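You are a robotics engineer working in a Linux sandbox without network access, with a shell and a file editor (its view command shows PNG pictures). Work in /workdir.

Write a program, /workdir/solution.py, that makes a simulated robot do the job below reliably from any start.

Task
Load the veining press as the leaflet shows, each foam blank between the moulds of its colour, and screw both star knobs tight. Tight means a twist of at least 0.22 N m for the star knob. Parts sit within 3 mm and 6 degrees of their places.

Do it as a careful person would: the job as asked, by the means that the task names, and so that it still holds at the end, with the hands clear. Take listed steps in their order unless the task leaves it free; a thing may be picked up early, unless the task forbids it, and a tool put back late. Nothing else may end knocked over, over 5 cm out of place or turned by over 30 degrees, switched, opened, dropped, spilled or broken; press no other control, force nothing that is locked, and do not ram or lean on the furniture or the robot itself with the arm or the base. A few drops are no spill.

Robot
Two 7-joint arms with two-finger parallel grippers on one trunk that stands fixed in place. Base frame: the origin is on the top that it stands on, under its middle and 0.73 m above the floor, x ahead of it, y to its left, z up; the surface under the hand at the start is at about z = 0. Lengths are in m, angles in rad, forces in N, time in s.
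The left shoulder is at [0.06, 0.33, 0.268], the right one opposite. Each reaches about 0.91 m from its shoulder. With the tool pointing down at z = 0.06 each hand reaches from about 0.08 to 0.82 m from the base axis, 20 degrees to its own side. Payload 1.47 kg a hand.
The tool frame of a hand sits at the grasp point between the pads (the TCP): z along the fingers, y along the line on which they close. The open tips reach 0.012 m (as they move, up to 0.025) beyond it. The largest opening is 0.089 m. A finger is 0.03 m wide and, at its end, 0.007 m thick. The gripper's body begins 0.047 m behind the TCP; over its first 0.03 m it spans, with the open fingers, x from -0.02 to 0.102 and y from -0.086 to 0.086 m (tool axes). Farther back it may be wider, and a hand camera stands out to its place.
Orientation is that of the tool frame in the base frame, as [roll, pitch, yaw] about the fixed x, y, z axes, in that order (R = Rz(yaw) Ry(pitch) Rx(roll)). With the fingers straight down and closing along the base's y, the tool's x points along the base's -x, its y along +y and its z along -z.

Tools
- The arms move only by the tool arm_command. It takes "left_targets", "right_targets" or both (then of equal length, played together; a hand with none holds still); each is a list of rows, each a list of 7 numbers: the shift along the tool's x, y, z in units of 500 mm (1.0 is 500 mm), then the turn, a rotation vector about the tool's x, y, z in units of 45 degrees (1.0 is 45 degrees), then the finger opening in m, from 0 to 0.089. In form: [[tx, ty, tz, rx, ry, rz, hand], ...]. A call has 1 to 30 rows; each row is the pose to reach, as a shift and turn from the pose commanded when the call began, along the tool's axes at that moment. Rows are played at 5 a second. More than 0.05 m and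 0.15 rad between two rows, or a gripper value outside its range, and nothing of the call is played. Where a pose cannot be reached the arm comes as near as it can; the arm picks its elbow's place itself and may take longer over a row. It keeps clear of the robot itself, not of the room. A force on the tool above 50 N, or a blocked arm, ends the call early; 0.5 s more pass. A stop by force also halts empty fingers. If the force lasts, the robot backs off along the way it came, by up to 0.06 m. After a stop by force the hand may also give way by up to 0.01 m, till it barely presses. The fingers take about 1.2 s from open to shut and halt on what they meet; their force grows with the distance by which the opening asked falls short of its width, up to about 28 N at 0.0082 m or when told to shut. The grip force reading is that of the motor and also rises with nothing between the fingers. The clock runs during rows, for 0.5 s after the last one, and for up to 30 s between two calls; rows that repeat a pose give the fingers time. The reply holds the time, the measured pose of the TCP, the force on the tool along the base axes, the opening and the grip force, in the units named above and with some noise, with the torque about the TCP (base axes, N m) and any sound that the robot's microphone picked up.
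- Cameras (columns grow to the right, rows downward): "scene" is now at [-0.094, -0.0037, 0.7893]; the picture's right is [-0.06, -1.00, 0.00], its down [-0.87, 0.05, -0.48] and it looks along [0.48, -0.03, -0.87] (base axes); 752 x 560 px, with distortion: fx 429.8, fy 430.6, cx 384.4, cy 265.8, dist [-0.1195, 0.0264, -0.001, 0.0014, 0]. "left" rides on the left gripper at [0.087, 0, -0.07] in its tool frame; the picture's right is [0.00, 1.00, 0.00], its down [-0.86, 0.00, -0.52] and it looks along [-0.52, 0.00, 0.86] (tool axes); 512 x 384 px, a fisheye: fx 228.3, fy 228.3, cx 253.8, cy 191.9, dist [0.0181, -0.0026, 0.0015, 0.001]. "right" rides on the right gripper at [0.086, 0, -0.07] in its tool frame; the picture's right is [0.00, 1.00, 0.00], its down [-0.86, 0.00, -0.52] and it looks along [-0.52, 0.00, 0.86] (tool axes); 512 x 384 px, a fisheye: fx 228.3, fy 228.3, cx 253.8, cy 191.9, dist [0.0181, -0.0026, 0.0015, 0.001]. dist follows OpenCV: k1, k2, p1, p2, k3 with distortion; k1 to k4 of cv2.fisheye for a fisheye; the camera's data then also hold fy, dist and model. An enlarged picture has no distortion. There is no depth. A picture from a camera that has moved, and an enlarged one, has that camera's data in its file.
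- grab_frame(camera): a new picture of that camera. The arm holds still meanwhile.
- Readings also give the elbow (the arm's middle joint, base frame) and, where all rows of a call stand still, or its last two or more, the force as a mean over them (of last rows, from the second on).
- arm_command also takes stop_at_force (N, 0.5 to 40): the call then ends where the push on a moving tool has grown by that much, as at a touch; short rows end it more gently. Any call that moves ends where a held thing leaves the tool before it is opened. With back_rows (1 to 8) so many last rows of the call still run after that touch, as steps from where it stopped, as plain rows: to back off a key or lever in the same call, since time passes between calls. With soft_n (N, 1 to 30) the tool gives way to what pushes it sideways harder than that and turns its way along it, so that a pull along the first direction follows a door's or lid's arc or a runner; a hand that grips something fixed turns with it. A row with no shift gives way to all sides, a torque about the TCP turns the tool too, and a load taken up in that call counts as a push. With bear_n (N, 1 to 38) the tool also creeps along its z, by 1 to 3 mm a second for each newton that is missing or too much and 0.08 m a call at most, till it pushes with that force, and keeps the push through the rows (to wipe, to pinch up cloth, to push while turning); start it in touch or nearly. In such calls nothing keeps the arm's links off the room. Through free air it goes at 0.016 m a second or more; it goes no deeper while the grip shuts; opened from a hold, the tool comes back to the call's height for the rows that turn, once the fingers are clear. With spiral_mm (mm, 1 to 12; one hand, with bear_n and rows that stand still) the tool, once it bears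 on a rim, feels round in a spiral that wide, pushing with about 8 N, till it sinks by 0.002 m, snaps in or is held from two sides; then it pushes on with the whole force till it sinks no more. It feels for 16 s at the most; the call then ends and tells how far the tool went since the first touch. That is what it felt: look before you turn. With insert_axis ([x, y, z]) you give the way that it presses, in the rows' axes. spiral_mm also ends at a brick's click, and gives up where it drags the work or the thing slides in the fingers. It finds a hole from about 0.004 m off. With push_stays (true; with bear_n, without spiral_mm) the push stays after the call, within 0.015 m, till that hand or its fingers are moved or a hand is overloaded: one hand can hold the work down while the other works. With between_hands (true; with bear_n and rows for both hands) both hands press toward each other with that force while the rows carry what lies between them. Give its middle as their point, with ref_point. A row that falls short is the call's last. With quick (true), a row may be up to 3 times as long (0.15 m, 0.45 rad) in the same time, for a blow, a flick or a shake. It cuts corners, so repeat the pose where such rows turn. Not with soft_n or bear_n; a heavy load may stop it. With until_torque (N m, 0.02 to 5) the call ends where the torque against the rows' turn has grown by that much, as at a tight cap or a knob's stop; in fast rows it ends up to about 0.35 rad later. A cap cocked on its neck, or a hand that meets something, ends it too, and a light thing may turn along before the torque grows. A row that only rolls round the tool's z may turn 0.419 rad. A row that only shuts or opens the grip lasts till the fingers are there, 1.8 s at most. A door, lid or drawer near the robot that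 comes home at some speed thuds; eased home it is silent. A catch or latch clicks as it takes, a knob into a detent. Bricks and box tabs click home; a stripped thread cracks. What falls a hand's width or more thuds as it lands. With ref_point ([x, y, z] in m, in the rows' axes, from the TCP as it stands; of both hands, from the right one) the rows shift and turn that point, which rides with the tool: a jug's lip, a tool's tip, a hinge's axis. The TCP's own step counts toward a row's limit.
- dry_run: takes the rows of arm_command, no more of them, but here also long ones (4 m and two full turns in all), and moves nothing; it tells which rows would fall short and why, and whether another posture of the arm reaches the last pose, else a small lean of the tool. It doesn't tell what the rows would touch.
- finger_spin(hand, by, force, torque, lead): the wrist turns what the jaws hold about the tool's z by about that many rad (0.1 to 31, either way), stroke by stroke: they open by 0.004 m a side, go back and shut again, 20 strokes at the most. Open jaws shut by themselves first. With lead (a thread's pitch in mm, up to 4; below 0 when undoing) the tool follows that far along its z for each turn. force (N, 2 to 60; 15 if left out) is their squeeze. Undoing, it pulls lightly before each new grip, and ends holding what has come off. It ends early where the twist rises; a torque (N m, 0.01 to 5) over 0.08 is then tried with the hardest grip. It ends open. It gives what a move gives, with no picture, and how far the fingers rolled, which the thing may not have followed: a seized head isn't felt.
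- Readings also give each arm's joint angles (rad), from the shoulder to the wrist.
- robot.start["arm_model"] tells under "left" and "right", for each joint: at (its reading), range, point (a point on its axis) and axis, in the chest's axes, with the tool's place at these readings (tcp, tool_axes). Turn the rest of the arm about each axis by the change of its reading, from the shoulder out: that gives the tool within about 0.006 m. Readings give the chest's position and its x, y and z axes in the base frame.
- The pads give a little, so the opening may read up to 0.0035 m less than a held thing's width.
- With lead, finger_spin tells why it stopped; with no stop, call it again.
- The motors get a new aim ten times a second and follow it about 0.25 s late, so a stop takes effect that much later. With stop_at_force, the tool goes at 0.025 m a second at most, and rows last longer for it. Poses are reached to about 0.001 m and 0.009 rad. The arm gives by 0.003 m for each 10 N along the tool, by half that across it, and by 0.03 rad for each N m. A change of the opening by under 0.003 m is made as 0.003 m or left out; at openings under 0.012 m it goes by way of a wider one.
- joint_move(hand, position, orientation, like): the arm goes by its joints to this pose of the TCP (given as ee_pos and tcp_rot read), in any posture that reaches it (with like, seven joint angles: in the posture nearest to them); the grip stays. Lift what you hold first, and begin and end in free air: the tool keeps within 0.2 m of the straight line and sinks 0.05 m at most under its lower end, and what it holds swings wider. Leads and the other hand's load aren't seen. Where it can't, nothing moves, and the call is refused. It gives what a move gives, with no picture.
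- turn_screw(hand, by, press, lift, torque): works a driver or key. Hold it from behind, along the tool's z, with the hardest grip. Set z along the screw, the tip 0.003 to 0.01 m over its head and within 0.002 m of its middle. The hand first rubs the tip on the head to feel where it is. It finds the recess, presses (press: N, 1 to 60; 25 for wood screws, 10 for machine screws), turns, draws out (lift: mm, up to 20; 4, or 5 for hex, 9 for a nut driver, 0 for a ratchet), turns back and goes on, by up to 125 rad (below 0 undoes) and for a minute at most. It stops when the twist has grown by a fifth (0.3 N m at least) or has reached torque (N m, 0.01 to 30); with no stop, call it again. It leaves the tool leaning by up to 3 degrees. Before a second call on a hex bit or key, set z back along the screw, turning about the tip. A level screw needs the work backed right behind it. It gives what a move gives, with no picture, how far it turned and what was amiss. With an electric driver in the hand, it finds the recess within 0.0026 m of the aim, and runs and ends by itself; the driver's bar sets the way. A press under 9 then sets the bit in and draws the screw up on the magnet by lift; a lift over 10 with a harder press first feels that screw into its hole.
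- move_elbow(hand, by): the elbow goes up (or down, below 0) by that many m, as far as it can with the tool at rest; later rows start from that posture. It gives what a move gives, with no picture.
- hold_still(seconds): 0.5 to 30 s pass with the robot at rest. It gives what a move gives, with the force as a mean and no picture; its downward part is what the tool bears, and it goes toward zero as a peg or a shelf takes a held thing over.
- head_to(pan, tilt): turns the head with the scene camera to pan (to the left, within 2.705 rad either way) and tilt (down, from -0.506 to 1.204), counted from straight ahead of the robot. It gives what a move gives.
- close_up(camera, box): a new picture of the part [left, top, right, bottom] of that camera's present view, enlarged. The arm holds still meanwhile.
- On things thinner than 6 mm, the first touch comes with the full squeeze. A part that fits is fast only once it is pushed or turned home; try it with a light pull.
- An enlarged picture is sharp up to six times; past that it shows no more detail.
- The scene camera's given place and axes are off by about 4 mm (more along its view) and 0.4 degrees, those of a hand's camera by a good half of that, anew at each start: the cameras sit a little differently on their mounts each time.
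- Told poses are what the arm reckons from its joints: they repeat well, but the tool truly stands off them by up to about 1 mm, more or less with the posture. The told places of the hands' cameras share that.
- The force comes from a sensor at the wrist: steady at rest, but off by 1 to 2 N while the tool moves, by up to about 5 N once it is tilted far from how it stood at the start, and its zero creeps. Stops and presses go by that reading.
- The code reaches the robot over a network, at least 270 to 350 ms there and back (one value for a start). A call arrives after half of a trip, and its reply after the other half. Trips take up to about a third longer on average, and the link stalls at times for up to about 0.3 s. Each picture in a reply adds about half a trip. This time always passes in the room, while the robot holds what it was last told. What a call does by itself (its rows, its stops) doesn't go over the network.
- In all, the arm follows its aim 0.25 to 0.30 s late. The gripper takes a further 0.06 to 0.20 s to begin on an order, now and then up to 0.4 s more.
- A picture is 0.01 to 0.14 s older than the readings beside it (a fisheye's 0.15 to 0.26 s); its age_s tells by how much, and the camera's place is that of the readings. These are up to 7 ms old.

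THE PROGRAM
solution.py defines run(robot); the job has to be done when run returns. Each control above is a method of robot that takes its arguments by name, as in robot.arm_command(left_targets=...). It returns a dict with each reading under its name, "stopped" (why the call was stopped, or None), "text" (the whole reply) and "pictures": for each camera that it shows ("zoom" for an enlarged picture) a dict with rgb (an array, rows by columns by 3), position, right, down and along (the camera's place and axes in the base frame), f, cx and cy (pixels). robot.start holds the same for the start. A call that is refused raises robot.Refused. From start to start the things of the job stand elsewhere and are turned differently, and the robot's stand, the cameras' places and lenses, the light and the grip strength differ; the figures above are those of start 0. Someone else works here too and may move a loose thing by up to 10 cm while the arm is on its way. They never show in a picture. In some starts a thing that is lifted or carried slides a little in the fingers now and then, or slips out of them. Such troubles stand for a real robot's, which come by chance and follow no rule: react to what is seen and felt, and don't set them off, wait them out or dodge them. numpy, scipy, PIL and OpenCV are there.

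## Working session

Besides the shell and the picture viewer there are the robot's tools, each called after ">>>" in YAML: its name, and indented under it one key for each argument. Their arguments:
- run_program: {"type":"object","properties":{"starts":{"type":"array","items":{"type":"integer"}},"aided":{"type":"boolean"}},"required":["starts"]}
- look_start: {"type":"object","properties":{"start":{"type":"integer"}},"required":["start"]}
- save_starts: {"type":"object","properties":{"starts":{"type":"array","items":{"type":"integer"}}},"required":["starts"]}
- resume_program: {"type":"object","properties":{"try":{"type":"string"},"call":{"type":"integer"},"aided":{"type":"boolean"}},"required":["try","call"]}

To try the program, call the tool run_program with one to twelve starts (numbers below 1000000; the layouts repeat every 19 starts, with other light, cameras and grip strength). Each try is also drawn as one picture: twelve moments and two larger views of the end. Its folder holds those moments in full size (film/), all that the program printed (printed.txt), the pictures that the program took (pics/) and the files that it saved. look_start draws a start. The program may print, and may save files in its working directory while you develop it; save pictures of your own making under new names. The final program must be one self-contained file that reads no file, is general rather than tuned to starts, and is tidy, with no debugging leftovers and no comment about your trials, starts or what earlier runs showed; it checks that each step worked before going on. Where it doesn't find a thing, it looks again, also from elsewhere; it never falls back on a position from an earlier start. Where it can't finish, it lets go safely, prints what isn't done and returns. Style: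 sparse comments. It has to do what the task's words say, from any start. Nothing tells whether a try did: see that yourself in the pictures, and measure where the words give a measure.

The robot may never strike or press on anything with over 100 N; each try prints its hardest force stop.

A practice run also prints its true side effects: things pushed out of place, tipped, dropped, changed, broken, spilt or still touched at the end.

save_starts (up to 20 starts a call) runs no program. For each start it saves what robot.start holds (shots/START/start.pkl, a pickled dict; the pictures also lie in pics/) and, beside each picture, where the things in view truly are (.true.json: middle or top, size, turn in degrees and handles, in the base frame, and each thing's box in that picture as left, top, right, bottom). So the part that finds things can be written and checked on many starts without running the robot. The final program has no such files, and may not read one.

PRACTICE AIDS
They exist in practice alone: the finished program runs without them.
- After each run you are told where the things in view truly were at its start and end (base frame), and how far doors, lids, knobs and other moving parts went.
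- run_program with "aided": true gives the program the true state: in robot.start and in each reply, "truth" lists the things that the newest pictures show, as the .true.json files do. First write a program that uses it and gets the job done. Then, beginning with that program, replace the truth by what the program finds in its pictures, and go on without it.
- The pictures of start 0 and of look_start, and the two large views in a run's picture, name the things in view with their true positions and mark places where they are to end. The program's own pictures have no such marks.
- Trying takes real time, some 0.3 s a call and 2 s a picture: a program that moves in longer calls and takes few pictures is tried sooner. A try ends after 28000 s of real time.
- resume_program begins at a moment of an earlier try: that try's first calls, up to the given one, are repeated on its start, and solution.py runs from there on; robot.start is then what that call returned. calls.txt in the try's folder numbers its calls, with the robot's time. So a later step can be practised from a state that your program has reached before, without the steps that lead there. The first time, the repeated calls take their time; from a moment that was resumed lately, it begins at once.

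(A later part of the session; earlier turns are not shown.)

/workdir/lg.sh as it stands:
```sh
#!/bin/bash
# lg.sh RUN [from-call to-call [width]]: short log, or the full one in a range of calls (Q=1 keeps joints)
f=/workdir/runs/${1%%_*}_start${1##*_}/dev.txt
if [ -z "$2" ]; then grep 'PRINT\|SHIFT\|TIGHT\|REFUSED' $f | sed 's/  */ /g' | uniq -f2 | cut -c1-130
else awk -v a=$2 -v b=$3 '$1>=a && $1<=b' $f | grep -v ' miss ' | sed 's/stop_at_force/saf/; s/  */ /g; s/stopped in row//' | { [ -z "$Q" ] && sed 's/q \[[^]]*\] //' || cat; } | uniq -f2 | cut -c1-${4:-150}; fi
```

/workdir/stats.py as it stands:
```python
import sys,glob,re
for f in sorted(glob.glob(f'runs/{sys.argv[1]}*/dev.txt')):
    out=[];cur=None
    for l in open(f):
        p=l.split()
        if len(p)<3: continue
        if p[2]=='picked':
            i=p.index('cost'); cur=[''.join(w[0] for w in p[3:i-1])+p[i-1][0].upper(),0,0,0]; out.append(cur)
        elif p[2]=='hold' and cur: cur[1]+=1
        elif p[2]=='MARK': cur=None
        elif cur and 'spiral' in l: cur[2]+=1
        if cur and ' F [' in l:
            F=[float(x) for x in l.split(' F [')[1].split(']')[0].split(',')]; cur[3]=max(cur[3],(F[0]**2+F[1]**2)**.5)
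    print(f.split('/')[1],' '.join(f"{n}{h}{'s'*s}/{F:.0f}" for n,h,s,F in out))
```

>>> run_program:
  starts: [20,22,26,28,29,32,37,34,36,19,27,25]

```text
start 20: the program ran to its end; ended at 901 s after 457 calls; force stops 0; side effects: none; picture: runs/016_start20/film.png
truly, at the start (base frame, m): lower leaf mould middle [0.289, 0.355, 0.015], turned -90.0 degrees; leaf blank middle [0.289, 0.19, 0.017], turned -90.0 degrees; upper leaf mould middle [0.275, 0.281, 0.016], turned -13.0 degrees; stop sleeve middle [0.248, -0.288, 0.022], turned -133.0 degrees; thick washer middle [0.289, -0.255, 0.017], turned -90.0 degrees; lower petal mould middle [0.389, 0.355, 0.015], turned -90.0 degrees; petal blank middle [0.389, 0.19, 0.017], turned -90.0 degrees; upper petal mould middle [0.389, 0.27, 0.016], turned -90.0 degrees; stop sleeve middle [0.472, -0.138, 0.022], turned 176.0 degrees; thick washer middle [0.389, -0.255, 0.017], turned -90.0 degrees; press bar middle [0.479, 0.0, 0.022], turned -90.0 degrees; star knob middle [0.289, -0.34, 0.016], turned -90.0 degrees; star knob middle [0.389, -0.34, 0.016], turned -90.0 degrees; press base middle [0.334, 0.0, 0.046], turned -90.0 degrees; press project board middle [0.374, 0.0, 0.009], turned -90.0 degrees; press leaflet middle [0.639, 0.0, 0.133], turned -90.0 degrees
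truly, at the end (base frame, m): lower leaf mould middle [0.333, 0.039, 0.027], turned -90.0 degrees; leaf blank middle [0.333, 0.039, 0.03], turned -90.0 degrees; upper leaf mould middle [0.333, 0.039, 0.041], turned -90.0 degrees; stop sleeve middle [0.331, -0.094, 0.034], turned 52.0 degrees; thick washer middle [0.33, -0.094, 0.065], turned -128.0 degrees; lower petal mould middle [0.332, -0.035, 0.027], turned -91.0 degrees; petal blank middle [0.332, -0.036, 0.03], turned -90.0 degrees; upper petal mould middle [0.332, -0.035, 0.041], turned -90.0 degrees; stop sleeve middle [0.332, 0.096, 0.034], turned -14.0 degrees; thick washer middle [0.332, 0.096, 0.065], turned -99.0 degrees; press bar middle [0.332, 0.001, 0.056], turned -91.0 degrees; star knob middle [0.331, -0.094, 0.077], turned 122.0 degrees; star knob middle [0.333, 0.096, 0.077], turned 0.0 degrees
The press is loaded and both knobs are tight.
calls 457 time 900.9 cpu 87

start 22: the program ran to its end; ended at 876 s after 447 calls; force stops 0; side effects: none; picture: runs/016_start22/film.png
truly, at the start (base frame, m): lower leaf mould middle [0.289, 0.255, 0.015], turned -90.0 degrees; leaf blank middle [0.289, 0.09, 0.017], turned -90.0 degrees; upper leaf mould middle [0.289, 0.17, 0.016], turned -90.0 degrees; stop sleeve middle [0.488, -0.292, 0.022], turned 18.0 degrees; thick washer middle [0.289, -0.355, 0.017], turned -90.0 degrees; lower petal mould middle [0.379, 0.268, 0.015], turned 14.0 degrees; petal blank middle [0.389, 0.09, 0.017], turned -90.0 degrees; upper petal mould middle [0.371, 0.151, 0.016], turned -4.0 degrees; stop sleeve middle [0.485, -0.414, 0.022], turned -170.0 degrees; thick washer middle [0.389, -0.355, 0.017], turned -90.0 degrees; press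 bar middle [0.459, -0.022, 0.022], turned -91.0 degrees; star knob middle [0.289, -0.44, 0.016], turned -90.0 degrees; star knob middle [0.389, -0.44, 0.016], turned -90.0 degrees; press leaflet middle [0.639, -0.1, 0.133], turned -90.0 degrees; press project board middle [0.374, -0.1, 0.009], turned -90.0 degrees; press base middle [0.334, -0.1, 0.046], turned -90.0 degrees
truly, at the end (base frame, m): lower leaf mould middle [0.335, -0.063, 0.027], turned -91.0 degrees; leaf blank middle [0.335, -0.062, 0.03], turned -91.0 degrees; upper leaf mould middle [0.335, -0.064, 0.04], turned -91.0 degrees; stop sleeve middle [0.334, -0.196, 0.034], turned 168.0 degrees; thick washer middle [0.334, -0.196, 0.065], turned 67.0 degrees; lower petal mould middle [0.334, -0.138, 0.027], turned -90.0 degrees; petal blank middle [0.335, -0.138, 0.03], turned -91.0 degrees; upper petal mould middle [0.333, -0.139, 0.04], turned -91.0 degrees; stop sleeve middle [0.334, -0.006, 0.034], turned -36.0 degrees; thick washer middle [0.334, -0.006, 0.065], turned 82.0 degrees; press bar middle [0.334, -0.101, 0.056], turned 90.0 degrees; star knob middle [0.334, -0.196, 0.077], turned -173.0 degrees; star knob middle [0.335, -0.006, 0.077], turned -1.0 degrees
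The press is loaded and both knobs are tight.
calls 447 time 875.6 cpu 78

start 26: the program ran to its end; ended at 698 s after 389 calls; force stops 0; side effects: none; picture: runs/016_start26/film.png
truly, at the start (base frame, m): lower leaf mould middle [0.289, 0.355, 0.015], turned -90.0 degrees; leaf blank middle [0.289, 0.19, 0.017], turned -90.0 degrees; upper leaf mould middle [0.271, 0.265, 0.016], turned 167.0 degrees; stop sleeve middle [0.256, -0.413, 0.016], turned 107.0 degrees; thick washer middle [0.289, -0.255, 0.017], turned -90.0 degrees; lower petal mould middle [0.389, 0.355, 0.015], turned -90.0 degrees; petal blank middle [0.389, 0.19, 0.017], turned -90.0 degrees; upper petal mould middle [0.403, 0.267, 0.016], turned -63.0 degrees; stop sleeve middle [0.438, -0.148, 0.022], turned 172.0 degrees; thick washer middle [0.389, -0.255, 0.017], turned -90.0 degrees; press bar middle [0.479, 0.0, 0.022], turned -90.0 degrees; star knob middle [0.289, -0.34, 0.016], turned -90.0 degrees; star knob middle [0.389, -0.34, 0.016], turned -90.0 degrees; press base middle [0.334, 0.0, 0.046], turned -90.0 degrees; press project board middle [0.374, 0.0, 0.009], turned -90.0 degrees; press leaflet middle [0.639, 0.0, 0.133], turned -90.0 degrees
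truly, at the end (base frame, m): lower leaf mould middle [0.331, 0.035, 0.027], turned -93.0 degrees; leaf blank middle [0.331, 0.034, 0.03], turned -94.0 degrees; upper leaf mould middle [0.331, 0.036, 0.04], turned -93.0 degrees; stop sleeve middle [0.325, -0.097, 0.034], turned 18.0 degrees; thick washer middle [0.325, -0.097, 0.065], turned -175.0 degrees; lower petal mould middle [0.328, -0.04, 0.027], turned -93.0 degrees; petal blank middle [0.329, -0.04, 0.03], turned -93.0 degrees; upper petal mould middle [0.329, -0.04, 0.04], turned -93.0 degrees; stop sleeve middle [0.333, 0.092, 0.034], turned -69.0 degrees; thick washer middle [0.333, 0.093, 0.065], turned -40.0 degrees; press bar middle [0.33, -0.003, 0.056], turned 87.0 degrees; star knob middle [0.325, -0.098, 0.085], turned -90.0 degrees; star knob middle [0.334, 0.092, 0.085], turned -32.0 degrees
Gave up placing the knob
calls 389 time 602.3 cpu 148

start 28: the program ran to its end; ended at 877 s after 420 calls; force stops 0; side effects: none; picture: runs/016_start28/film.png
truly, at the start (base frame, m): lower leaf mould middle [0.282, 0.295, 0.015], turned 87.0 degrees; leaf blank middle [0.289, 0.14, 0.017], turned -90.0 degrees; upper leaf mould middle [0.289, 0.22, 0.016], turned -90.0 degrees; stop sleeve middle [0.242, -0.283, 0.022], turned -126.0 degrees; thick washer middle [0.289, -0.305, 0.017], turned -90.0 degrees; lower petal mould middle [0.389, 0.305, 0.015], turned -90.0 degrees; petal blank middle [0.389, 0.14, 0.017], turned -90.0 degrees; upper petal mould middle [0.389, 0.22, 0.016], turned -90.0 degrees; stop sleeve middle [0.35, -0.229, 0.022], turned 33.0 degrees; thick washer middle [0.389, -0.305, 0.017], turned -90.0 degrees; press bar middle [0.467, -0.255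, 0.012], turned -88.0 degrees; star knob middle [0.289, -0.39, 0.016], turned -90.0 degrees; star knob middle [0.376, -0.373, 0.016], turned -169.0 degrees; press leaflet middle [0.639, -0.05, 0.133], turned -90.0 degrees; press project board middle [0.374, -0.05, 0.009], turned -90.0 degrees; press base middle [0.334, -0.05, 0.046], turned -90.0 degrees
truly, at the end (base frame, m): lower leaf mould middle [0.335, -0.014, 0.027], turned -90.0 degrees; leaf blank middle [0.334, -0.014, 0.03], turned -88.0 degrees; upper leaf mould middle [0.335, -0.015, 0.04], turned -90.0 degrees; stop sleeve middle [0.334, -0.146, 0.034], turned 133.0 degrees; thick washer middle [0.334, -0.146, 0.065], turned 99.0 degrees; lower petal mould middle [0.334, -0.089, 0.027], turned -90.0 degrees; petal blank middle [0.333, -0.09, 0.03], turned -91.0 degrees; upper petal mould middle [0.333, -0.089, 0.041], turned -90.0 degrees; stop sleeve middle [0.335, 0.044, 0.034], turned -113.0 degrees; thick washer middle [0.335, 0.044, 0.065], turned -38.0 degrees; press bar middle [0.335, -0.051, 0.056], turned 90.0 degrees; star knob middle [0.334, -0.146, 0.077], turned 127.0 degrees; star knob middle [0.335, 0.044, 0.077], turned -4.0 degrees
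The press is loaded and both knobs are tight.
calls 420 time 876.6 cpu 80

start 29: the program ran to its end; ended at 899 s after 435 calls; force stops 1, the hardest at 50 N; side effects: none; picture: runs/016_start29/film.png
truly, at the start (base frame, m): lower leaf mould middle [0.289, 0.455, 0.015], turned -90.0 degrees; leaf blank middle [0.289, 0.29, 0.017], turned -90.0 degrees; upper leaf mould middle [0.289, 0.37, 0.016], turned -90.0 degrees; stop sleeve middle [0.217, 0.17, 0.022], turned 55.0 degrees; thick washer middle [0.289, -0.155, 0.017], turned -90.0 degrees; lower petal mould middle [0.394, 0.472, 0.015], turned -134.0 degrees; petal blank middle [0.389, 0.29, 0.017], turned -90.0 degrees; upper petal mould middle [0.389, 0.37, 0.016], turned -90.0 degrees; stop sleeve middle [0.517, -0.173, 0.022], turned -6.0 degrees; thick washer middle [0.389, -0.155, 0.017], turned -90.0 degrees; press bar middle [0.436, 0.015, 0.018], turned 95.0 degrees; star knob middle [0.289, -0.24, 0.016], turned -90.0 degrees; star knob middle [0.389, -0.24, 0.016], turned -90.0 degrees; press leaflet middle [0.653, 0.105, 0.133], turned -90.0 degrees; press project board middle [0.374, 0.1, 0.009], turned -90.0 degrees; press base middle [0.334, 0.1, 0.046], turned -90.0 degrees
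truly, at the end (base frame, m): lower leaf mould middle [0.335, 0.137, 0.027], turned -91.0 degrees; leaf blank middle [0.335, 0.138, 0.03], turned -93.0 degrees; upper leaf mould middle [0.335, 0.137, 0.04], turned -91.0 degrees; stop sleeve middle [0.333, 0.006, 0.034], turned 172.0 degrees; thick washer middle [0.335, 0.196, 0.065], turned -8.0 degrees; lower petal mould middle [0.333, 0.064, 0.027], turned -91.0 degrees; petal blank middle [0.334, 0.064, 0.03], turned -91.0 degrees; upper petal mould middle [0.333, 0.065, 0.041], turned -90.0 degrees; stop sleeve middle [0.335, 0.195, 0.034], turned -98.0 degrees; thick washer middle [0.333, 0.006, 0.065], turned -160.0 degrees; press bar middle [0.334, 0.101, 0.056], turned -90.0 degrees; star knob middle [0.333, 0.005, 0.077], turned -114.0 degrees; star knob middle [0.335, 0.195, 0.077], turned 124.0 degrees
The press is loaded and both knobs are tight.
calls 435 time 898.9 cpu 84

start 32: the program ran to its end; ended at 928 s after 460 calls; force stops 0; side effects: none; picture: runs/016_start32/film.png
truly, at the start (base frame, m): lower leaf mould middle [0.289, 0.355, 0.015], turned -90.0 degrees; leaf blank middle [0.289, 0.19, 0.017], turned -90.0 degrees; upper leaf mould middle [0.289, 0.27, 0.016], turned -90.0 degrees; stop sleeve middle [0.249, 0.097, 0.022], turned 157.0 degrees; thick washer middle [0.289, -0.255, 0.017], turned -90.0 degrees; lower petal mould middle [0.392, 0.347, 0.015], turned -146.0 degrees; petal blank middle [0.389, 0.19, 0.017], turned -90.0 degrees; upper petal mould middle [0.389, 0.27, 0.016], turned -90.0 degrees; stop sleeve middle [0.405, -0.092, 0.022], turned -153.0 degrees; thick washer middle [0.389, -0.255, 0.017], turned -90.0 degrees; press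 bar middle [0.479, 0.0, 0.022], turned -90.0 degrees; star knob middle [0.277, -0.349, 0.016], turned -126.0 degrees; star knob middle [0.389, -0.34, 0.016], turned -90.0 degrees; press base middle [0.334, 0.0, 0.046], turned -90.0 degrees; press project board middle [0.374, 0.0, 0.009], turned -90.0 degrees; press leaflet middle [0.653, -0.013, 0.133], turned -90.0 degrees
truly, at the end (base frame, m): lower leaf mould middle [0.331, 0.036, 0.027], turned -89.0 degrees; leaf blank middle [0.331, 0.036, 0.03], turned -88.0 degrees; upper leaf mould middle [0.332, 0.036, 0.04], turned -89.0 degrees; stop sleeve middle [0.331, 0.095, 0.034], turned -143.0 degrees; thick washer middle [0.332, -0.096, 0.065], turned 83.0 degrees; lower petal mould middle [0.331, -0.038, 0.027], turned -89.0 degrees; petal blank middle [0.331, -0.039, 0.03], turned -88.0 degrees; upper petal mould middle [0.33, -0.038, 0.04], turned -90.0 degrees; stop sleeve middle [0.332, -0.095, 0.034], turned -66.0 degrees; thick washer middle [0.33, 0.094, 0.065], turned -97.0 degrees; press bar middle [0.332, -0.001, 0.056], turned -90.0 degrees; star knob middle [0.332, -0.096, 0.077], turned -114.0 degrees; star knob middle [0.33, 0.094, 0.077], turned 170.0 degrees
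The press is loaded and both knobs are tight.
calls 460 time 927.8 cpu 83

start 37: the program ran to its end; ended at 822 s after 425 calls; force stops 0; side effects: none; picture: runs/016_start37/film.png
truly, at the start (base frame, m): lower leaf mould middle [0.289, 0.355, 0.015], turned -90.0 degrees; leaf blank middle [0.289, 0.19, 0.017], turned -90.0 degrees; upper leaf mould middle [0.289, 0.27, 0.016], turned -90.0 degrees; stop sleeve middle [0.445, -0.179, 0.022], turned 167.0 degrees; thick washer middle [0.289, -0.255, 0.017], turned -90.0 degrees; lower petal mould middle [0.389, 0.355, 0.015], turned -90.0 degrees; petal blank middle [0.389, 0.19, 0.017], turned -90.0 degrees; upper petal mould middle [0.389, 0.27, 0.016], turned -90.0 degrees; stop sleeve middle [0.491, -0.181, 0.022], turned 55.0 degrees; thick washer middle [0.389, -0.255, 0.017], turned -90.0 degrees; press bar middle [0.463, 0.29, 0.012], turned -92.0 degrees; star knob middle [0.274, -0.33, 0.016], turned -124.0 degrees; star knob middle [0.389, -0.34, 0.016], turned -90.0 degrees; press leaflet middle [0.644, 0.063, 0.133], turned -89.0 degrees; press project board middle [0.374, 0.0, 0.009], turned -90.0 degrees; press base middle [0.334, 0.0, 0.046], turned -90.0 degrees
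truly, at the end (base frame, m): lower leaf mould middle [0.334, 0.037, 0.027], turned -90.0 degrees; leaf blank middle [0.334, 0.036, 0.03], turned -89.0 degrees; upper leaf mould middle [0.334, 0.037, 0.04], turned -90.0 degrees; stop sleeve middle [0.336, 0.096, 0.034], turned 171.0 degrees; thick washer middle [0.333, -0.095, 0.065], turned -143.0 degrees; lower petal mould middle [0.334, -0.036, 0.027], turned -90.0 degrees; petal blank middle [0.334, -0.038, 0.03], turned -90.0 degrees; upper petal mould middle [0.335, -0.036, 0.04], turned -90.0 degrees; stop sleeve middle [0.333, -0.094, 0.034], turned 53.0 degrees; thick washer middle [0.336, 0.096, 0.065], turned -39.0 degrees; press bar middle [0.334, 0.001, 0.056], turned 89.0 degrees; star knob middle [0.334, -0.095, 0.077], turned -116.0 degrees; star knob middle [0.335, 0.095, 0.077], turned -3.0 degrees
The press is loaded and both knobs are tight.
calls 425 time 822.2 cpu 79

start 34: the program ran to its end; ended at 853 s after 428 calls; force stops 0; side effects: none; picture: runs/016_start34/film.png
truly, at the start (base frame, m): lower leaf mould middle [0.289, 0.405, 0.015], turned -90.0 degrees; leaf blank middle [0.289, 0.24, 0.017], turned -90.0 degrees; upper leaf mould middle [0.289, 0.32, 0.016], turned -90.0 degrees; stop sleeve middle [0.196, -0.232, 0.008], turned -89.0 degrees; thick washer middle [0.289, -0.205, 0.017], turned -90.0 degrees; lower petal mould middle [0.375, 0.406, 0.015], turned -172.0 degrees; petal blank middle [0.389, 0.24, 0.017], turned -90.0 degrees; upper petal mould middle [0.389, 0.32, 0.016], turned -90.0 degrees; stop sleeve middle [0.236, -0.132, 0.022], turned -137.0 degrees; thick washer middle [0.389, -0.205, 0.017], turned -90.0 degrees;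 press bar middle [0.486, -0.061, 0.02], turned 86.0 degrees; star knob middle [0.3, -0.265, 0.016], turned -112.0 degrees; star knob middle [0.39, -0.281, 0.016], turned -130.0 degrees; press project board middle [0.374, 0.05, 0.009], turned -90.0 degrees; press base middle [0.334, 0.05, 0.046], turned -90.0 degrees; press leaflet middle [0.647, 0.014, 0.133], turned -89.0 degrees
truly, at the end (base frame, m): lower leaf mould middle [0.335, 0.088, 0.027], turned -90.0 degrees; leaf blank middle [0.335, 0.088, 0.03], turned -89.0 degrees; upper leaf mould middle [0.335, 0.089, 0.04], turned -90.0 degrees; stop sleeve middle [0.335, -0.045, 0.034], turned -67.0 degrees; thick washer middle [0.334, -0.045, 0.065], turned -125.0 degrees; lower petal mould middle [0.335, 0.013, 0.027], turned -90.0 degrees; petal blank middle [0.336, 0.012, 0.03], turned -90.0 degrees; upper petal mould middle [0.335, 0.012, 0.04], turned -90.0 degrees; stop sleeve middle [0.335, 0.145, 0.034], turned -7.0 degrees; thick washer middle [0.335, 0.145, 0.065], turned -97.0 degrees; press bar middle [0.334, 0.051, 0.056], turned -90.0 degrees; star knob middle [0.335, -0.045, 0.077], turned -115.0 degrees; star knob middle [0.335, 0.145, 0.077], turned -118.0 degrees
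The press is loaded and both knobs are tight.
calls 428 time 853.2 cpu 76

start 36: the program ran to its end; ended at 813 s after 426 calls; force stops 0; side effects: none; picture: runs/016_start36/film.png
truly, at the start (base frame, m): lower leaf mould middle [0.289, 0.305, 0.015], turned -90.0 degrees; leaf blank middle [0.289, 0.14, 0.017], turned -90.0 degrees; upper leaf mould middle [0.289, 0.22, 0.016], turned -90.0 degrees; stop sleeve middle [0.262, -0.092, 0.022], turned -177.0 degrees; thick washer middle [0.289, -0.305, 0.017], turned -90.0 degrees; lower petal mould middle [0.399, 0.303, 0.015], turned -109.0 degrees; petal blank middle [0.389, 0.14, 0.017], turned -90.0 degrees; upper petal mould middle [0.389, 0.22, 0.016], turned -90.0 degrees; stop sleeve middle [0.469, -0.207, 0.022], turned -32.0 degrees; thick washer middle [0.389, -0.305, 0.017], turned -90.0 degrees; press bar middle [0.479, -0.05, 0.022], turned -90.0 degrees; star knob middle [0.297, -0.407, 0.016], turned -91.0 degrees; star knob middle [0.389, -0.39, 0.016], turned -90.0 degrees; press base middle [0.334, -0.05, 0.046], turned -90.0 degrees; press project board middle [0.374, -0.05, 0.009], turned -90.0 degrees; press leaflet middle [0.639, -0.05, 0.133], turned -90.0 degrees
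truly, at the end (base frame, m): lower leaf mould middle [0.334, -0.014, 0.027], turned -90.0 degrees; leaf blank middle [0.334, -0.014, 0.03], turned -91.0 degrees; upper leaf mould middle [0.334, -0.014, 0.04], turned -91.0 degrees; stop sleeve middle [0.333, -0.145, 0.034], turned 129.0 degrees; thick washer middle [0.332, -0.146, 0.065], turned -139.0 degrees; lower petal mould middle [0.333, -0.087, 0.027], turned -90.0 degrees; petal blank middle [0.334, -0.086, 0.03], turned -91.0 degrees; upper petal mould middle [0.334, -0.087, 0.041], turned -91.0 degrees; stop sleeve middle [0.334, 0.045, 0.034], turned 170.0 degrees; thick washer middle [0.334, 0.045, 0.065], turned 9.0 degrees; press bar middle [0.333, -0.05, 0.056], turned -90.0 degrees; star knob middle [0.333, -0.145, 0.077], turned 67.0 degrees; star knob middle [0.334, 0.045, 0.077], turned 62.0 degrees
The press is loaded and both knobs are tight.
calls 426 time 812.7 cpu 78

start 19: the program ran to its end; ended at 814 s after 415 calls; force stops 0; side effects: none; picture: runs/016_start19/film.png
truly, at the start (base frame, m): lower leaf mould middle [0.301, 0.334, 0.015], turned 72.0 degrees; leaf blank middle [0.289, 0.19, 0.017], turned -90.0 degrees; upper leaf mould middle [0.284, 0.252, 0.016], turned -69.0 degrees; stop sleeve middle [0.231, 0.102, 0.022], turned -166.0 degrees; thick washer middle [0.289, -0.255, 0.017], turned -90.0 degrees; lower petal mould middle [0.389, 0.355, 0.015], turned -90.0 degrees; petal blank middle [0.389, 0.19, 0.017], turned -90.0 degrees; upper petal mould middle [0.389, 0.27, 0.016], turned -90.0 degrees; stop sleeve middle [0.196, 0.034, 0.016], turned 8.0 degrees; thick washer middle [0.389, -0.255, 0.017], turned -90.0 degrees; press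 bar middle [0.482, -0.086, 0.021], turned -91.0 degrees; star knob middle [0.272, -0.322, 0.016], turned 60.0 degrees; star knob middle [0.381, -0.332, 0.016], turned 61.0 degrees; press leaflet middle [0.644, -0.055, 0.133], turned -90.0 degrees; press project board middle [0.374, 0.0, 0.009], turned -90.0 degrees; press base middle [0.334, 0.0, 0.046], turned -90.0 degrees
truly, at the end (base frame, m): lower leaf mould middle [0.333, 0.038, 0.027], turned -90.0 degrees; leaf blank middle [0.333, 0.038, 0.03], turned -89.0 degrees; upper leaf mould middle [0.333, 0.037, 0.04], turned -90.0 degrees; stop sleeve middle [0.331, -0.093, 0.034], turned -123.0 degrees; thick washer middle [0.331, -0.093, 0.065], turned 157.0 degrees; lower petal mould middle [0.332, -0.036, 0.027], turned -90.0 degrees; petal blank middle [0.333, -0.037, 0.03], turned -91.0 degrees; upper petal mould middle [0.332, -0.037, 0.04], turned -91.0 degrees; stop sleeve middle [0.332, 0.097, 0.034], turned -109.0 degrees; thick washer middle [0.332, 0.096, 0.065], turned -106.0 degrees; press bar middle [0.331, 0.002, 0.056], turned 89.0 degrees; star knob middle [0.331, -0.094, 0.077], turned -54.0 degrees; star knob middle [0.333, 0.096, 0.077], turned 178.0 degrees
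The press is loaded and both knobs are tight.
calls 415 time 814.1 cpu 76

start 27: the program ran to its end; ended at 951 s after 489 calls; force stops 0; side effects: none; picture: runs/016_start27/film.png
truly, at the start (base frame, m): lower leaf mould middle [0.239, 0.455, 0.015], turned -90.0 degrees; leaf blank middle [0.239, 0.29, 0.017], turned -90.0 degrees; upper leaf mould middle [0.239, 0.37, 0.016], turned -90.0 degrees; stop sleeve middle [0.202, 0.067, 0.022], turned 48.0 degrees; thick washer middle [0.239, -0.155, 0.017], turned -90.0 degrees; lower petal mould middle [0.339, 0.455, 0.015], turned -90.0 degrees; petal blank middle [0.341, 0.287, 0.017], turned -92.0 degrees; upper petal mould middle [0.339, 0.37, 0.016], turned -90.0 degrees; stop sleeve middle [0.459, -0.182, 0.022], turned -84.0 degrees; thick washer middle [0.339, -0.155, 0.017], turned -90.0 degrees; press bar middle [0.383, 0.209, 0.023], turned -84.0 degrees; star knob middle [0.239, -0.257, 0.016], turned -139.0 degrees; star knob middle [0.339, -0.24, 0.016], turned -90.0 degrees; press leaflet middle [0.6, 0.104, 0.133], turned -91.0 degrees; press base middle [0.284, 0.1, 0.046], turned -90.0 degrees; press project board middle [0.324, 0.1, 0.009], turned -90.0 degrees
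truly, at the end (base frame, m): lower leaf mould middle [0.284, 0.136, 0.027], turned -91.0 degrees; leaf blank middle [0.284, 0.137, 0.03], turned -91.0 degrees; upper leaf mould middle [0.284, 0.136, 0.04], turned -91.0 degrees; stop sleeve middle [0.284, 0.005, 0.034], turned 48.0 degrees; thick washer middle [0.283, 0.005, 0.065], turned -78.0 degrees; lower petal mould middle [0.285, 0.063, 0.027], turned -90.0 degrees; petal blank middle [0.286, 0.063, 0.03], turned -90.0 degrees; upper petal mould middle [0.285, 0.064, 0.041], turned -90.0 degrees; stop sleeve middle [0.285, 0.195, 0.034], turned 156.0 degrees; thick washer middle [0.285, 0.195, 0.065], turned 99.0 degrees; press bar middle [0.284, 0.1, 0.056], turned 89.0 degrees; star knob middle [0.284, 0.004, 0.077], turned 6.0 degrees; star knob middle [0.285, 0.194, 0.077], turned 177.0 degrees
The press is loaded and both knobs are tight.
calls 489 time 951.1 cpu 81

start 25: the program ran to its end; ended at 907 s after 461 calls; force stops 1, the hardest at 50 N; side effects: none; picture: runs/016_start25/film.png
truly, at the start (base frame, m): lower leaf mould middle [0.289, 0.455, 0.015], turned -90.0 degrees; leaf blank middle [0.289, 0.29, 0.017], turned -90.0 degrees; upper leaf mould middle [0.294, 0.379, 0.016], turned -23.0 degrees; stop sleeve middle [0.353, -0.13, 0.022], turned 79.0 degrees; thick washer middle [0.289, -0.155, 0.017], turned -90.0 degrees; lower petal mould middle [0.408, 0.447, 0.015], turned 17.0 degrees; petal blank middle [0.389, 0.29, 0.017], turned -90.0 degrees; upper petal mould middle [0.389, 0.37, 0.016], turned -90.0 degrees; stop sleeve middle [0.23, 0.206, 0.022], turned -150.0 degrees; thick washer middle [0.389, -0.155, 0.017], turned -90.0 degrees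; press bar middle [0.223, 0.009, 0.012], turned -84.0 degrees; star knob middle [0.289, -0.24, 0.016], turned -90.0 degrees; star knob middle [0.389, -0.24, 0.016], turned -90.0 degrees; press leaflet middle [0.639, 0.1, 0.133], turned -90.0 degrees; press base middle [0.334, 0.1, 0.046], turned -90.0 degrees; press project board middle [0.374, 0.1, 0.009], turned -90.0 degrees
truly, at the end (base frame, m): lower leaf mould middle [0.333, 0.137, 0.027], turned -90.0 degrees; leaf blank middle [0.334, 0.138, 0.03], turned -90.0 degrees; upper leaf mould middle [0.333, 0.137, 0.04], turned -90.0 degrees; stop sleeve middle [0.333, 0.195, 0.034], turned -113.0 degrees; thick washer middle [0.333, 0.006, 0.065], turned -13.0 degrees; lower petal mould middle [0.333, 0.063, 0.027], turned -90.0 degrees; petal blank middle [0.334, 0.063, 0.03], turned -90.0 degrees; upper petal mould middle [0.334, 0.063, 0.04], turned -90.0 degrees; stop sleeve middle [0.332, 0.005, 0.034], turned 95.0 degrees; thick washer middle [0.333, 0.195, 0.065], turned -11.0 degrees; press bar middle [0.333, 0.101, 0.056], turned -90.0 degrees; star knob middle [0.332, 0.005, 0.077], turned -113.0 degrees; star knob middle [0.333, 0.195, 0.077], turned 126.0 degrees
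The press is loaded and both knobs are tight.
calls 461 time 907.3 cpu 84
```

```bash
cd /workdir && for s in 26 29 25 27 32 20 22 28 37 34 36 19; do echo "== $s"; ./lg.sh 016_$s | grep -v TIGHT | head -12; done; python stats.py 016
```

```text
== 26
 304 533.9 PRINT placing the knob: the fingers missed the knob
 306 538.3 PRINT placing the knob: there is no clear way
 309 541.1 PRINT placing the knob: the knob is not where it was
 340 597.6 PRINT placing the knob: the press base is not where it was
 344 602.3 PRINT placing the knob: the press base is not in sight
 389 602.3 PRINT Gave up placing the knob
 389 602.3 PRINT Not done: placing the knob, tightening a knob, tightening a knob
== 29
 218 399.1 SHIFT bar False
 221 407.8 SHIFT drag bar False
 236 441.2 SHIFT washer True
 435 898.9 PRINT The press is loaded and both knobs are tight.
== 25
 60 135.6 PRINT placing the lower petal mould: the fingers missed the lower petal mould
 64 138.9 PRINT placing the lower petal mould: the lower petal mould is not where it was
 273 488.3 PRINT placing the washer: the washer slipped out
 461 907.3 PRINT The press is loaded and both knobs are tight.
== 27
 110 213.9 SHIFT petal blank False
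 110 213.9 SHIFT drag petal blank False
 128 255.8 SHIFT bar True
 183 342.1 PRINT placing the upper petal mould: the upper petal mould slipped out
 489 951.1 PRINT The press is loaded and both knobs are tight.
== 32
 58 124.0 PRINT placing the lower petal mould: the fingers met something over the lower petal mould
 62 127.4 PRINT placing the lower petal mould: the lower petal mould is not where it was
 238 432.5 PRINT placing the bar: the bar slipped out
 240 436.6 PRINT placing the bar: the right arm fell short
 460 927.8 PRINT The press is loaded and both knobs are tight.
== 20
 204 368.6 PRINT placing the sleeve: the sleeve slipped out
 217 398.9 PRINT placing the sleeve: the fingers missed the sleeve
 222 405.9 PRINT placing the sleeve: the sleeve is not where it was
 457 900.9 PRINT The press is loaded and both knobs are tight.
== 22
 264 468.3 PRINT placing the washer: the fingers missed the washer
 447 875.6 PRINT The press is loaded and both knobs are tight.
== 28
 29 83.5 PRINT placing the lower leaf mould: there is no clear way
 260 488.4 PRINT placing the washer: the fingers missed the washer
 420 876.6 PRINT The press is loaded and both knobs are tight.
== 37
 36 91.9 PRINT placing the lower leaf mould: the lower leaf mould slipped out
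 425 822.2 PRINT The press is loaded and both knobs are tight.
== 34
 207 377.1 SHIFT sleeve True
 428 853.2 PRINT The press is loaded and both knobs are tight.
== 36
 60 127.0 PRINT placing the lower petal mould: the lower petal mould slipped out
 262 450.7 PRINT placing the washer: the fingers missed the washer
 426 812.7 PRINT The press is loaded and both knobs are tight.
== 19
 415 814.1 PRINT The press is loaded and both knobs are tight.
016_start19 llmL2/1 lpmL2/0 lbL2/0 pbL2/1 ulmL2/0 upmL2/1 sL1/0 sL1/1 bR1/1 wR1/1 wR3/1 kR1/2 kL1/1
016_start20 llmL2/1 lpmL2/1 lbR2/1 pbL2/1 ulmR2/1 upmL2/1 sR1/1 sL1/1 bL1/1 wR1/2 wR3/1 kR2/1 kR1/1
016_start22 llmL2/0 lpmL2/0 lbL2/0 pbL2/1 ulmL2/1 upmL3s/1 sR1/1 sR2/1 bL1/0 wR1/1 wR3s/1 kR2/1 kR1/3
016_start25 llmL2/1 lpmL2/0 lbR2/0 pbL2/1 ulmL2/1 upmL2/0 sR1/1 sR1/1 bR1/0 wR2/2 wR0/0 wR0/0 wR0/0 wR1/2 kR2/0 kR1/1
016_start26 llmL2/0 lpmL2/0 lbL2/0 pbL2/0 ulmR2/1 upmL2/1 sR1/0 sR2/0 bL1/1 wR1/1 wR1/0 kR2/3 kR3s/4
016_start27 llmL3/0 lpmL2/0 lbR2/1 bL1/0 pbL2/0 ulmL2/1 upmL0/2 upmL2/0 sR1/1 sR1/1 bL1/1 wR3/1 wR3/1 kR1/3 kL1/0
016_start28 llmL2/0 lpmL3/0 lbL2/0 pbL2/0 ulmL2/1 upmL2/1 sR1/0 sL1/1 bR1/1 wR1/2 wL1/1 kR1/2 kR1/1
016_start29 llmL2/0 lpmL2/0 lbR2/1 pbL2/1 ulmL2/1 upmL3s/0 sR1/1 sR1/1 wR1/1 bR1/1 wR1/1 wR1/2 kR1/3 kR1/4
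016_start32 llmL2/1 lpmL2/1 lbR2/0 pbL2/1 ulmL2/1 upmL3s/1 sL1/0 sR1/1 bR1/7 wR3/2 wR3s/1 kR3s/3 kR1/0
016_start34 llmL2/1 lpmL2/2 lbR2/1 pbL2/1 ulmR2/1 upmL2/1 sR1/3 sR1/1 sL1/1 bR1/1 wR1/1 wR1/1 kR1/5 kR2/1
016_start36 llmL2/0 lpmL0/2 lpmL2/0 lbL2/1 pbL2/1 ulmL2/1 upmL2/0 sR1/1 sR1/1 bR1/1 wR1/1 wL1/1 kR1/1 kR2/0
016_start37 llmL2/1 lpmL2/2 lbL2/1 pbL2/1 ulmL2/1 upmL2/1 sR1/0 sR1/1 bL1/1 wR2/1 wR1/0 kR2/2 kL1/1
```

```bash
cd /workdir && for s in 29 25; do grep -n -i "above 50\|over 50\|50 N\|force" runs/016_start$s/dev.txt | grep -v stop_at | head -3 | cut -c1-330; grep -i '50' runs/016_start$s/calls.txt | grep -i 'stop' | head -3 | cut -c1-300; done; tail -30 runs/016_start26/dev.txt | cut -c1-200
```

```text
396: 282  503.6   . arm_c r 1  [312.2 -79.6  31.1] q [ 0.73  0.05  0.04  2.67 -0.01  0.42  0.25] F [0.8, 0.7, 1.6] Mz -0.02 w 0.0236 28.1 stopped in row 1 (right hand): the force on the tool passed its limit at 50 N (the readings are from after the
 350  602.3 PRINT placing the knob: the press base is not in sight
 350  602.3 MARK regroup 
 353  602.3 PRINT placing the knob: the press base is not in sight
 353  602.3 MARK regroup 
 356  602.3 PRINT placing the knob: the press base is not in sight
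 356  602.3 MARK regroup 
 359  602.3 PRINT placing the knob: the press base is not in sight
 359  602.3 MARK regroup 
 362  602.3 PRINT placing the knob: the press base is not in sight
 362  602.3 MARK regroup 
 365  602.3 PRINT placing the knob: the press base is not in sight
 365  602.3 MARK regroup 
 368  602.3 PRINT placing the knob: the press base is not in sight
 368  602.3 MARK regroup 
 371  602.3 PRINT placing the knob: the press base is not in sight
 371  602.3 MARK regroup 
 374  602.3 PRINT placing the knob: the press base is not in sight
 374  602.3 MARK regroup 
 377  602.3 PRINT placing the knob: the press base is not in sight
 377  602.3 MARK regroup 
 380  602.3 PRINT placing the knob: the press base is not in sight
 380  602.3 MARK regroup 
 383  602.3 PRINT placing the knob: the press base is not in sight
 383  602.3 MARK regroup 
 386  602.3 PRINT placing the knob: the press base is not in sight
 386  602.3 MARK regroup 
 389  602.3 PRINT placing the knob: the press base is not in sight
 389  602.3 PRINT Gave up placing the knob
 389  602.3 MARK regroup 
 389  602.3 PRINT Not done: placing the knob, tightening a knob, tightening a knob
```

```bash
cd /workdir && ./lg.sh 016_26 318 346 170
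```

```text
 318 557.9 hold 0.98 [ -0.56 0.65 -31.42] r[ 1.11 -3.03 -2096.09]
 320 557.9 base [333.21 0.33 5.61] r[ 0. 0. -0.63]
 321 560.6 . arm_c r 1 [333.6 -94. 143.4] F [0.2, 0.2, -0.3] Mz 0.01 w 0.0335 27.7 
 322 564.0 . arm_c r 11 {'saf': 4} [333.4 -94.2 114.5] F [0.1, 0.1, -0.3] Mz 0.01 w 0.0335 28.0  10 (right hand): the force on the tool changed by as much as was asked; t
 323 565.3 . arm_c r 2 [333.6 -94.1 137.7] F [0.1, 0.0, -0.6] Mz 0.01 w 0.0335 27.7 
 324 565.3 hold 0.96 [ -0.34 1.52 -30.73] r[ 1.34 -3.42 -2093.89]
 326 565.3 base [333.16 0.17 5.6 ] r[ 0. 0. -1.01]
 327 568.0 . arm_c r 1 [334.1 -93.3 138.1] F [0.0, 0.1, -0.2] Mz 0.01 w 0.0335 27.5 
 328 571.0 . arm_c r 10 {'saf': 4} [334.5 -93.9 115.2] F [0.2, -0.2, 0.0] Mz 0.01 w 0.0335 28.0  8 (right hand): the force on the tool changed by as much as was asked; th
 329 572.3 . arm_c r 2 [334.3 -94. 137.3] F [0.2, 0.1, -0.4] Mz 0.0 w 0.0335 27.3 
 330 572.3 hold 0.98 [ 0.11 0.26 -31.3 ] r[ 1.42 -3.57 -2096.51]
 332 572.3 base [333.16 0.47 5.77] r[ 0. 0. -0.82]
 333 575.1 . arm_c r 1 [333.4 -93.5 137. ] F [0.1, 0.1, -0.4] Mz 0.0 w 0.0335 27.7 
 334 578.2 . arm_c r 10 {'saf': 4} [333.5 -94.2 114.4] F [0.3, -0.2, -0.3] Mz 0.01 w 0.0335 27.8  9 (right hand): the force on the tool changed by as much as was asked; t
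 335 593.6 . arm_c r 3 {'bear_n': 8, 'spiral_mm': 3} [324.6 -97.6 105.5] F [3.1, -0.2, 2.4] Mz -0.03 w 0.0335 28.2 
 336 595.1 . arm_c r 3 {'saf': 5} [324.5 -97.7 105.5] F [3.3, 1.9, -1.2] Mz -0.02 w 0.0335 28.0  3 (right hand): the force on the tool changed by as much as was asked; th
 337 596.4 . arm_c r 1 [322.4 -98.4 105.8] F [0.2, 0.1, -0.1] Mz 0.01 w 0.0408 0.1 
 338 597.6 . arm_c r 2 [322.1 -98.7 136.4] F [0.0, -0.1, 0.0] Mz 0.0 w 0.0408 0.1 
 340 597.6 PRINT placing the knob: the press base is not where it was
 340 597.6 MARK regroup 
 341 602.3 . joint r [ 369.8 -419.9 300.2] F [0.1, -0.1, -0.1] Mz 0.0 w 0.0408 0.1 
 344 602.3 PRINT placing the knob: the press base is not in sight
 344 602.3 MARK regroup 
```

```bash
cd /workdir && ./lg.sh 016_25 262 292 190; echo; grep -n "limit" runs/016_start29/dev.txt | cut -c1-250; cat rp.py
```

```text
 262 468.2 . arm_c r 4 [334.1 194. 137. ] F [0.2, -0.3, -0.4] Mz -0.01 w 0.0304 0.1 
 264 468.2 base [333.86 100.55 6.3 ] r[0. 0. 1.28]
 264 468.2 SEAT washer [-0.23 -0.09 0.75] r[20.71 -6.15 0.23]
 264 468.2 MARK fill washer
 265 472.2 . joint r [ 288. -155. 136.8] F [-0.1, 0.0, 0.1] Mz -0.01 w 0.0304 0.0 
 266 473.5 . arm_c r 1 [ 288.2 -154.7 136.9] F [0.0, -0.1, 0.1] Mz -0.01 w 0.0376 0.1 
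 267 473.5 gather missing []
 268 473.5 inspect washer True [ 288.79 -154.49 14. ] r[ -0. -0. 132.18]
 269 476.0 . arm_c r 1 [ 289.4 -154.2 120.9] F [-0.1, -0.2, 0.1] Mz -0.01 w 0.0376 0.0 
 270 480.9 . arm_c r 8 {'saf': 5} [ 288.9 -153.6 38.3] F [0.0, -0.1, 0.1] Mz 0.0 w 0.0376 0.1 
 271 482.6 . arm_c r 1 [ 288.7 -153.8 38.2] F [-0.2, -1.0, 0.2] Mz 0.0 w 0.022 27.1 
 272 484.8 . arm_c r 7 [ 289.1 -154.4 136.9] F [-0.5, -0.1, 0.0] Mz 0.0 w 0.022 27.6 
 272 484.8 picked washer right cost 0.72 lean 0.0 open 0.038 hold [-0.35 -0.57 24.2 ] r[ 820.85 3032.03 -2.41]
 273 488.3 . joint r [312.2 -78.6 148.7] F [-0.1, 0.1, 0.2] Mz -0.01 w 0.0116 0.0 stopped (right hand): the held thing left the tool; the commanded pose is now the measured one
 273 488.3 PRINT placing the washer: the washer slipped out
 273 488.3 MARK regroup 
 273 488.3 MARK fill washer
 274 489.7 . joint r [300.2 -99.7 180.1] F [-0.1, -0.1, 0.1] Mz 0.0 w 0.0116 0.1 
 275 489.7 gather (['washer'],) missing []
 275 489.7 MARK fill washer
 276 492.5 . joint r [312.2 -80.1 136.7] F [-0.2, -0.2, 0.1] Mz -0.01 w 0.0116 0.0 
 277 493.9 . arm_c r 1 [312.1 -80.3 136.7] F [-0.1, -0.2, 0.4] Mz -0.01 w 0.0376 0.0 
 278 493.9 gather missing []
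 279 493.9 inspect washer True [311.78 -80.64 6. ] r[-0. 0. 5.09]
 280 496.3 . arm_c r 1 [311.7 -80.1 121.4] F [0.1, -0.3, 0.2] Mz -0.01 w 0.0376 0.2 
 281 502.0 . arm_c r 12 {'saf': 3} [312.5 -80. 30.1] F [-0.3, -0.8, 3.8] Mz -0.02 w 0.0376 1.0 
 282 503.6 . arm_c r 1 [312.2 -79.6 31.1] F [0.8, 0.7, 1.6] Mz -0.02 w 0.0236 28.1  1 (right hand): the force on the tool passed its limit at 50 N (the readings are from after the
 283 506.4 . arm_c r 7 [311.8 -80.1 136.5] F [-0.2, 0.0, 0.2] Mz 0.0 w 0.0236 27.7 
 283 506.4 picked washer right cost 1.38 lean 0.0 open 0.038 hold [-1.02 0.72 25.09] r[3028.79 823.46 6.92]
 284 508.2 . joint r [319.7 -56.5 139.3] F [-0.3, -0.1, 0.3] Mz 0.0 w 0.0116 0.0 stopped (right hand): the held thing left the tool; the commanded pose is now the measured one
 284 508.2 PRINT placing the washer: the washer slipped out
 284 508.2 MARK regroup 
 284 508.2 MARK fill washer
 285 509.6 . joint r [296.1 -56.7 180.1] F [-0.1, -0.6, 0.3] Mz 0.0 w 0.0116 0.0 
 286 509.6 gather (['washer'],) missing []
 286 509.6 MARK fill washer
 287 512.8 . joint r [316.3 -62.9 136.6] F [-0.4, -0.2, 0.2] Mz -0.01 w 0.0116 0.1 
 288 514.5 . arm_c r 1 [316.4 -63. 136.6] F [-0.1, -0.1, 0.3] Mz -0.01 w 0.0376 0.1 
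 289 514.5 gather missing []
 290 514.5 inspect washer True [316.01 -62.64 6.01] r[ 0. 0. -2.03]
 291 517.0 . arm_c r 1 [315.9 -62.8 121.5] F [-0.1, -0.3, 0.3] Mz -0.01 w 0.0376 0.1 
 292 522.9 . arm_c r 12 {'saf': 3} [316.5 -61.8 30.1] F [0.0, -0.3, 0.9] Mz 0.0 w 0.0376 0.0  12 (right hand): the force on the tool changed by as much as was asked; the commanded pose now 

316: 234  437.5   . arm_c r 13 {'stop_at_force': 4} [ 470.  -176.2   32.9] q [ 0.36  0.25  0.    2.37 -0.    0.52  1.93] F [-0.3, 1.2, -0.5] Mz 0.01 w 0.0219 26.2 stopped in row 7 (right hand): the force on the tool passed its limit at 50 N (the read
"""offline helpers: load a try's record and pictures"""
from tv import *
import pickle,os
def rundir(r): a,b=r.split('_'); return f'/workdir/runs/{a}_start{b}'
def load(r):
    d=rundir(r); start,rec=pickle.load(open(d+'/rec.pkl','rb'))
    zs=sorted(glob.glob(d+'/pics/*_zoom.png'),key=lambda p:int(os.path.basename(p).split('_')[0])); k=0; files={}
    for i,(n,a,rep) in enumerate(rec):
        if n=='close_up' and isinstance(rep,dict): files[i+1]=zs[k]; k+=1
    return start,rec,files
class Refused(Exception): pass
class End(BaseException): pass
class Replay:
    Refused=Refused
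    def __init__(s,r,upto=10**9):
        s.start,s.rec,s.files=load(r); s.n=0; s.upto=upto
    def __getattr__(s,name):
        def f(**k):
            if s.n>=min(len(s.rec),s.upto): raise End
            n,a,rep=s.rec[s.n]; s.n+=1
            if n!=name: print('DIVERGED at',s.n,n,name); raise End
            if isinstance(rep,str): raise Refused(rep)
            if n=='close_up': rep['pictures']['zoom']['rgb']=cv2.imread(s.files[s.n])[:,:,::-1].copy()
            return rep
        return f
def pics(r,calls,cols=3,size=420,out='/tmp/o.png'):
    _,_,files=load(r); ims=[]
    for c in calls:
        if c in files:
            im=cv2.imread(files[c]); im=cv2.resize(im,(size,size*im.shape[0]//im.shape[1]),interpolation=cv2.INTER_AREA); im=cv2.copyMakeBorder(im,0,size-im.shape[0],0,0,0)
            cv2.putText(im,str(c),(4,18),0,0.6,(0,255,255),2); ims.append(im)
    tile(ims,cols,out)
def tile(ims,cols=3,out='/tmp/o.png'):
    ims=ims+[np.zeros_like(ims[0])]*(-len(ims)%cols)
    cv2.imwrite(out,np.vstack([np.hstack(ims[i:i+cols]) for i in range(0,len(ims),cols)]))
def state(r,call):
    R=Replay(r); job=Job(R); st=pickle.load(open(rundir(r)+'/states.pkl','rb'))[call]
    for n,a,rep in R.rec[:call]:
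        if isinstance(rep,dict): job.rig.state.update(rep)
    src=open('/workdir/devlog.py').read(); ns=dict(globals()); exec(src[src.index('def restore'):src.index('def marked')],ns)
    ns['restore'](job,st); R.n=call
    return job
def at(r,mark,call):
    """job with the state of a mark, its readings brought up to a call, the replay set to go on from there"""
    job=state(r,mark); R=job.rig.robot
    for n,a,rep in R.rec[mark:call]:
        if isinstance(rep,dict): job.rig.state.update(rep)
    R.n=call
    for a in job.rig.arms.values(): a.aim=a.tool
    return job
if __name__=='__main__':
    cs=[]
    for a in sys.argv[2:]:
        cs+=list(range(int(a.split('-')[0]),int(a.split('-')[-1])+1))
    pics(sys.argv[1],cs)
```

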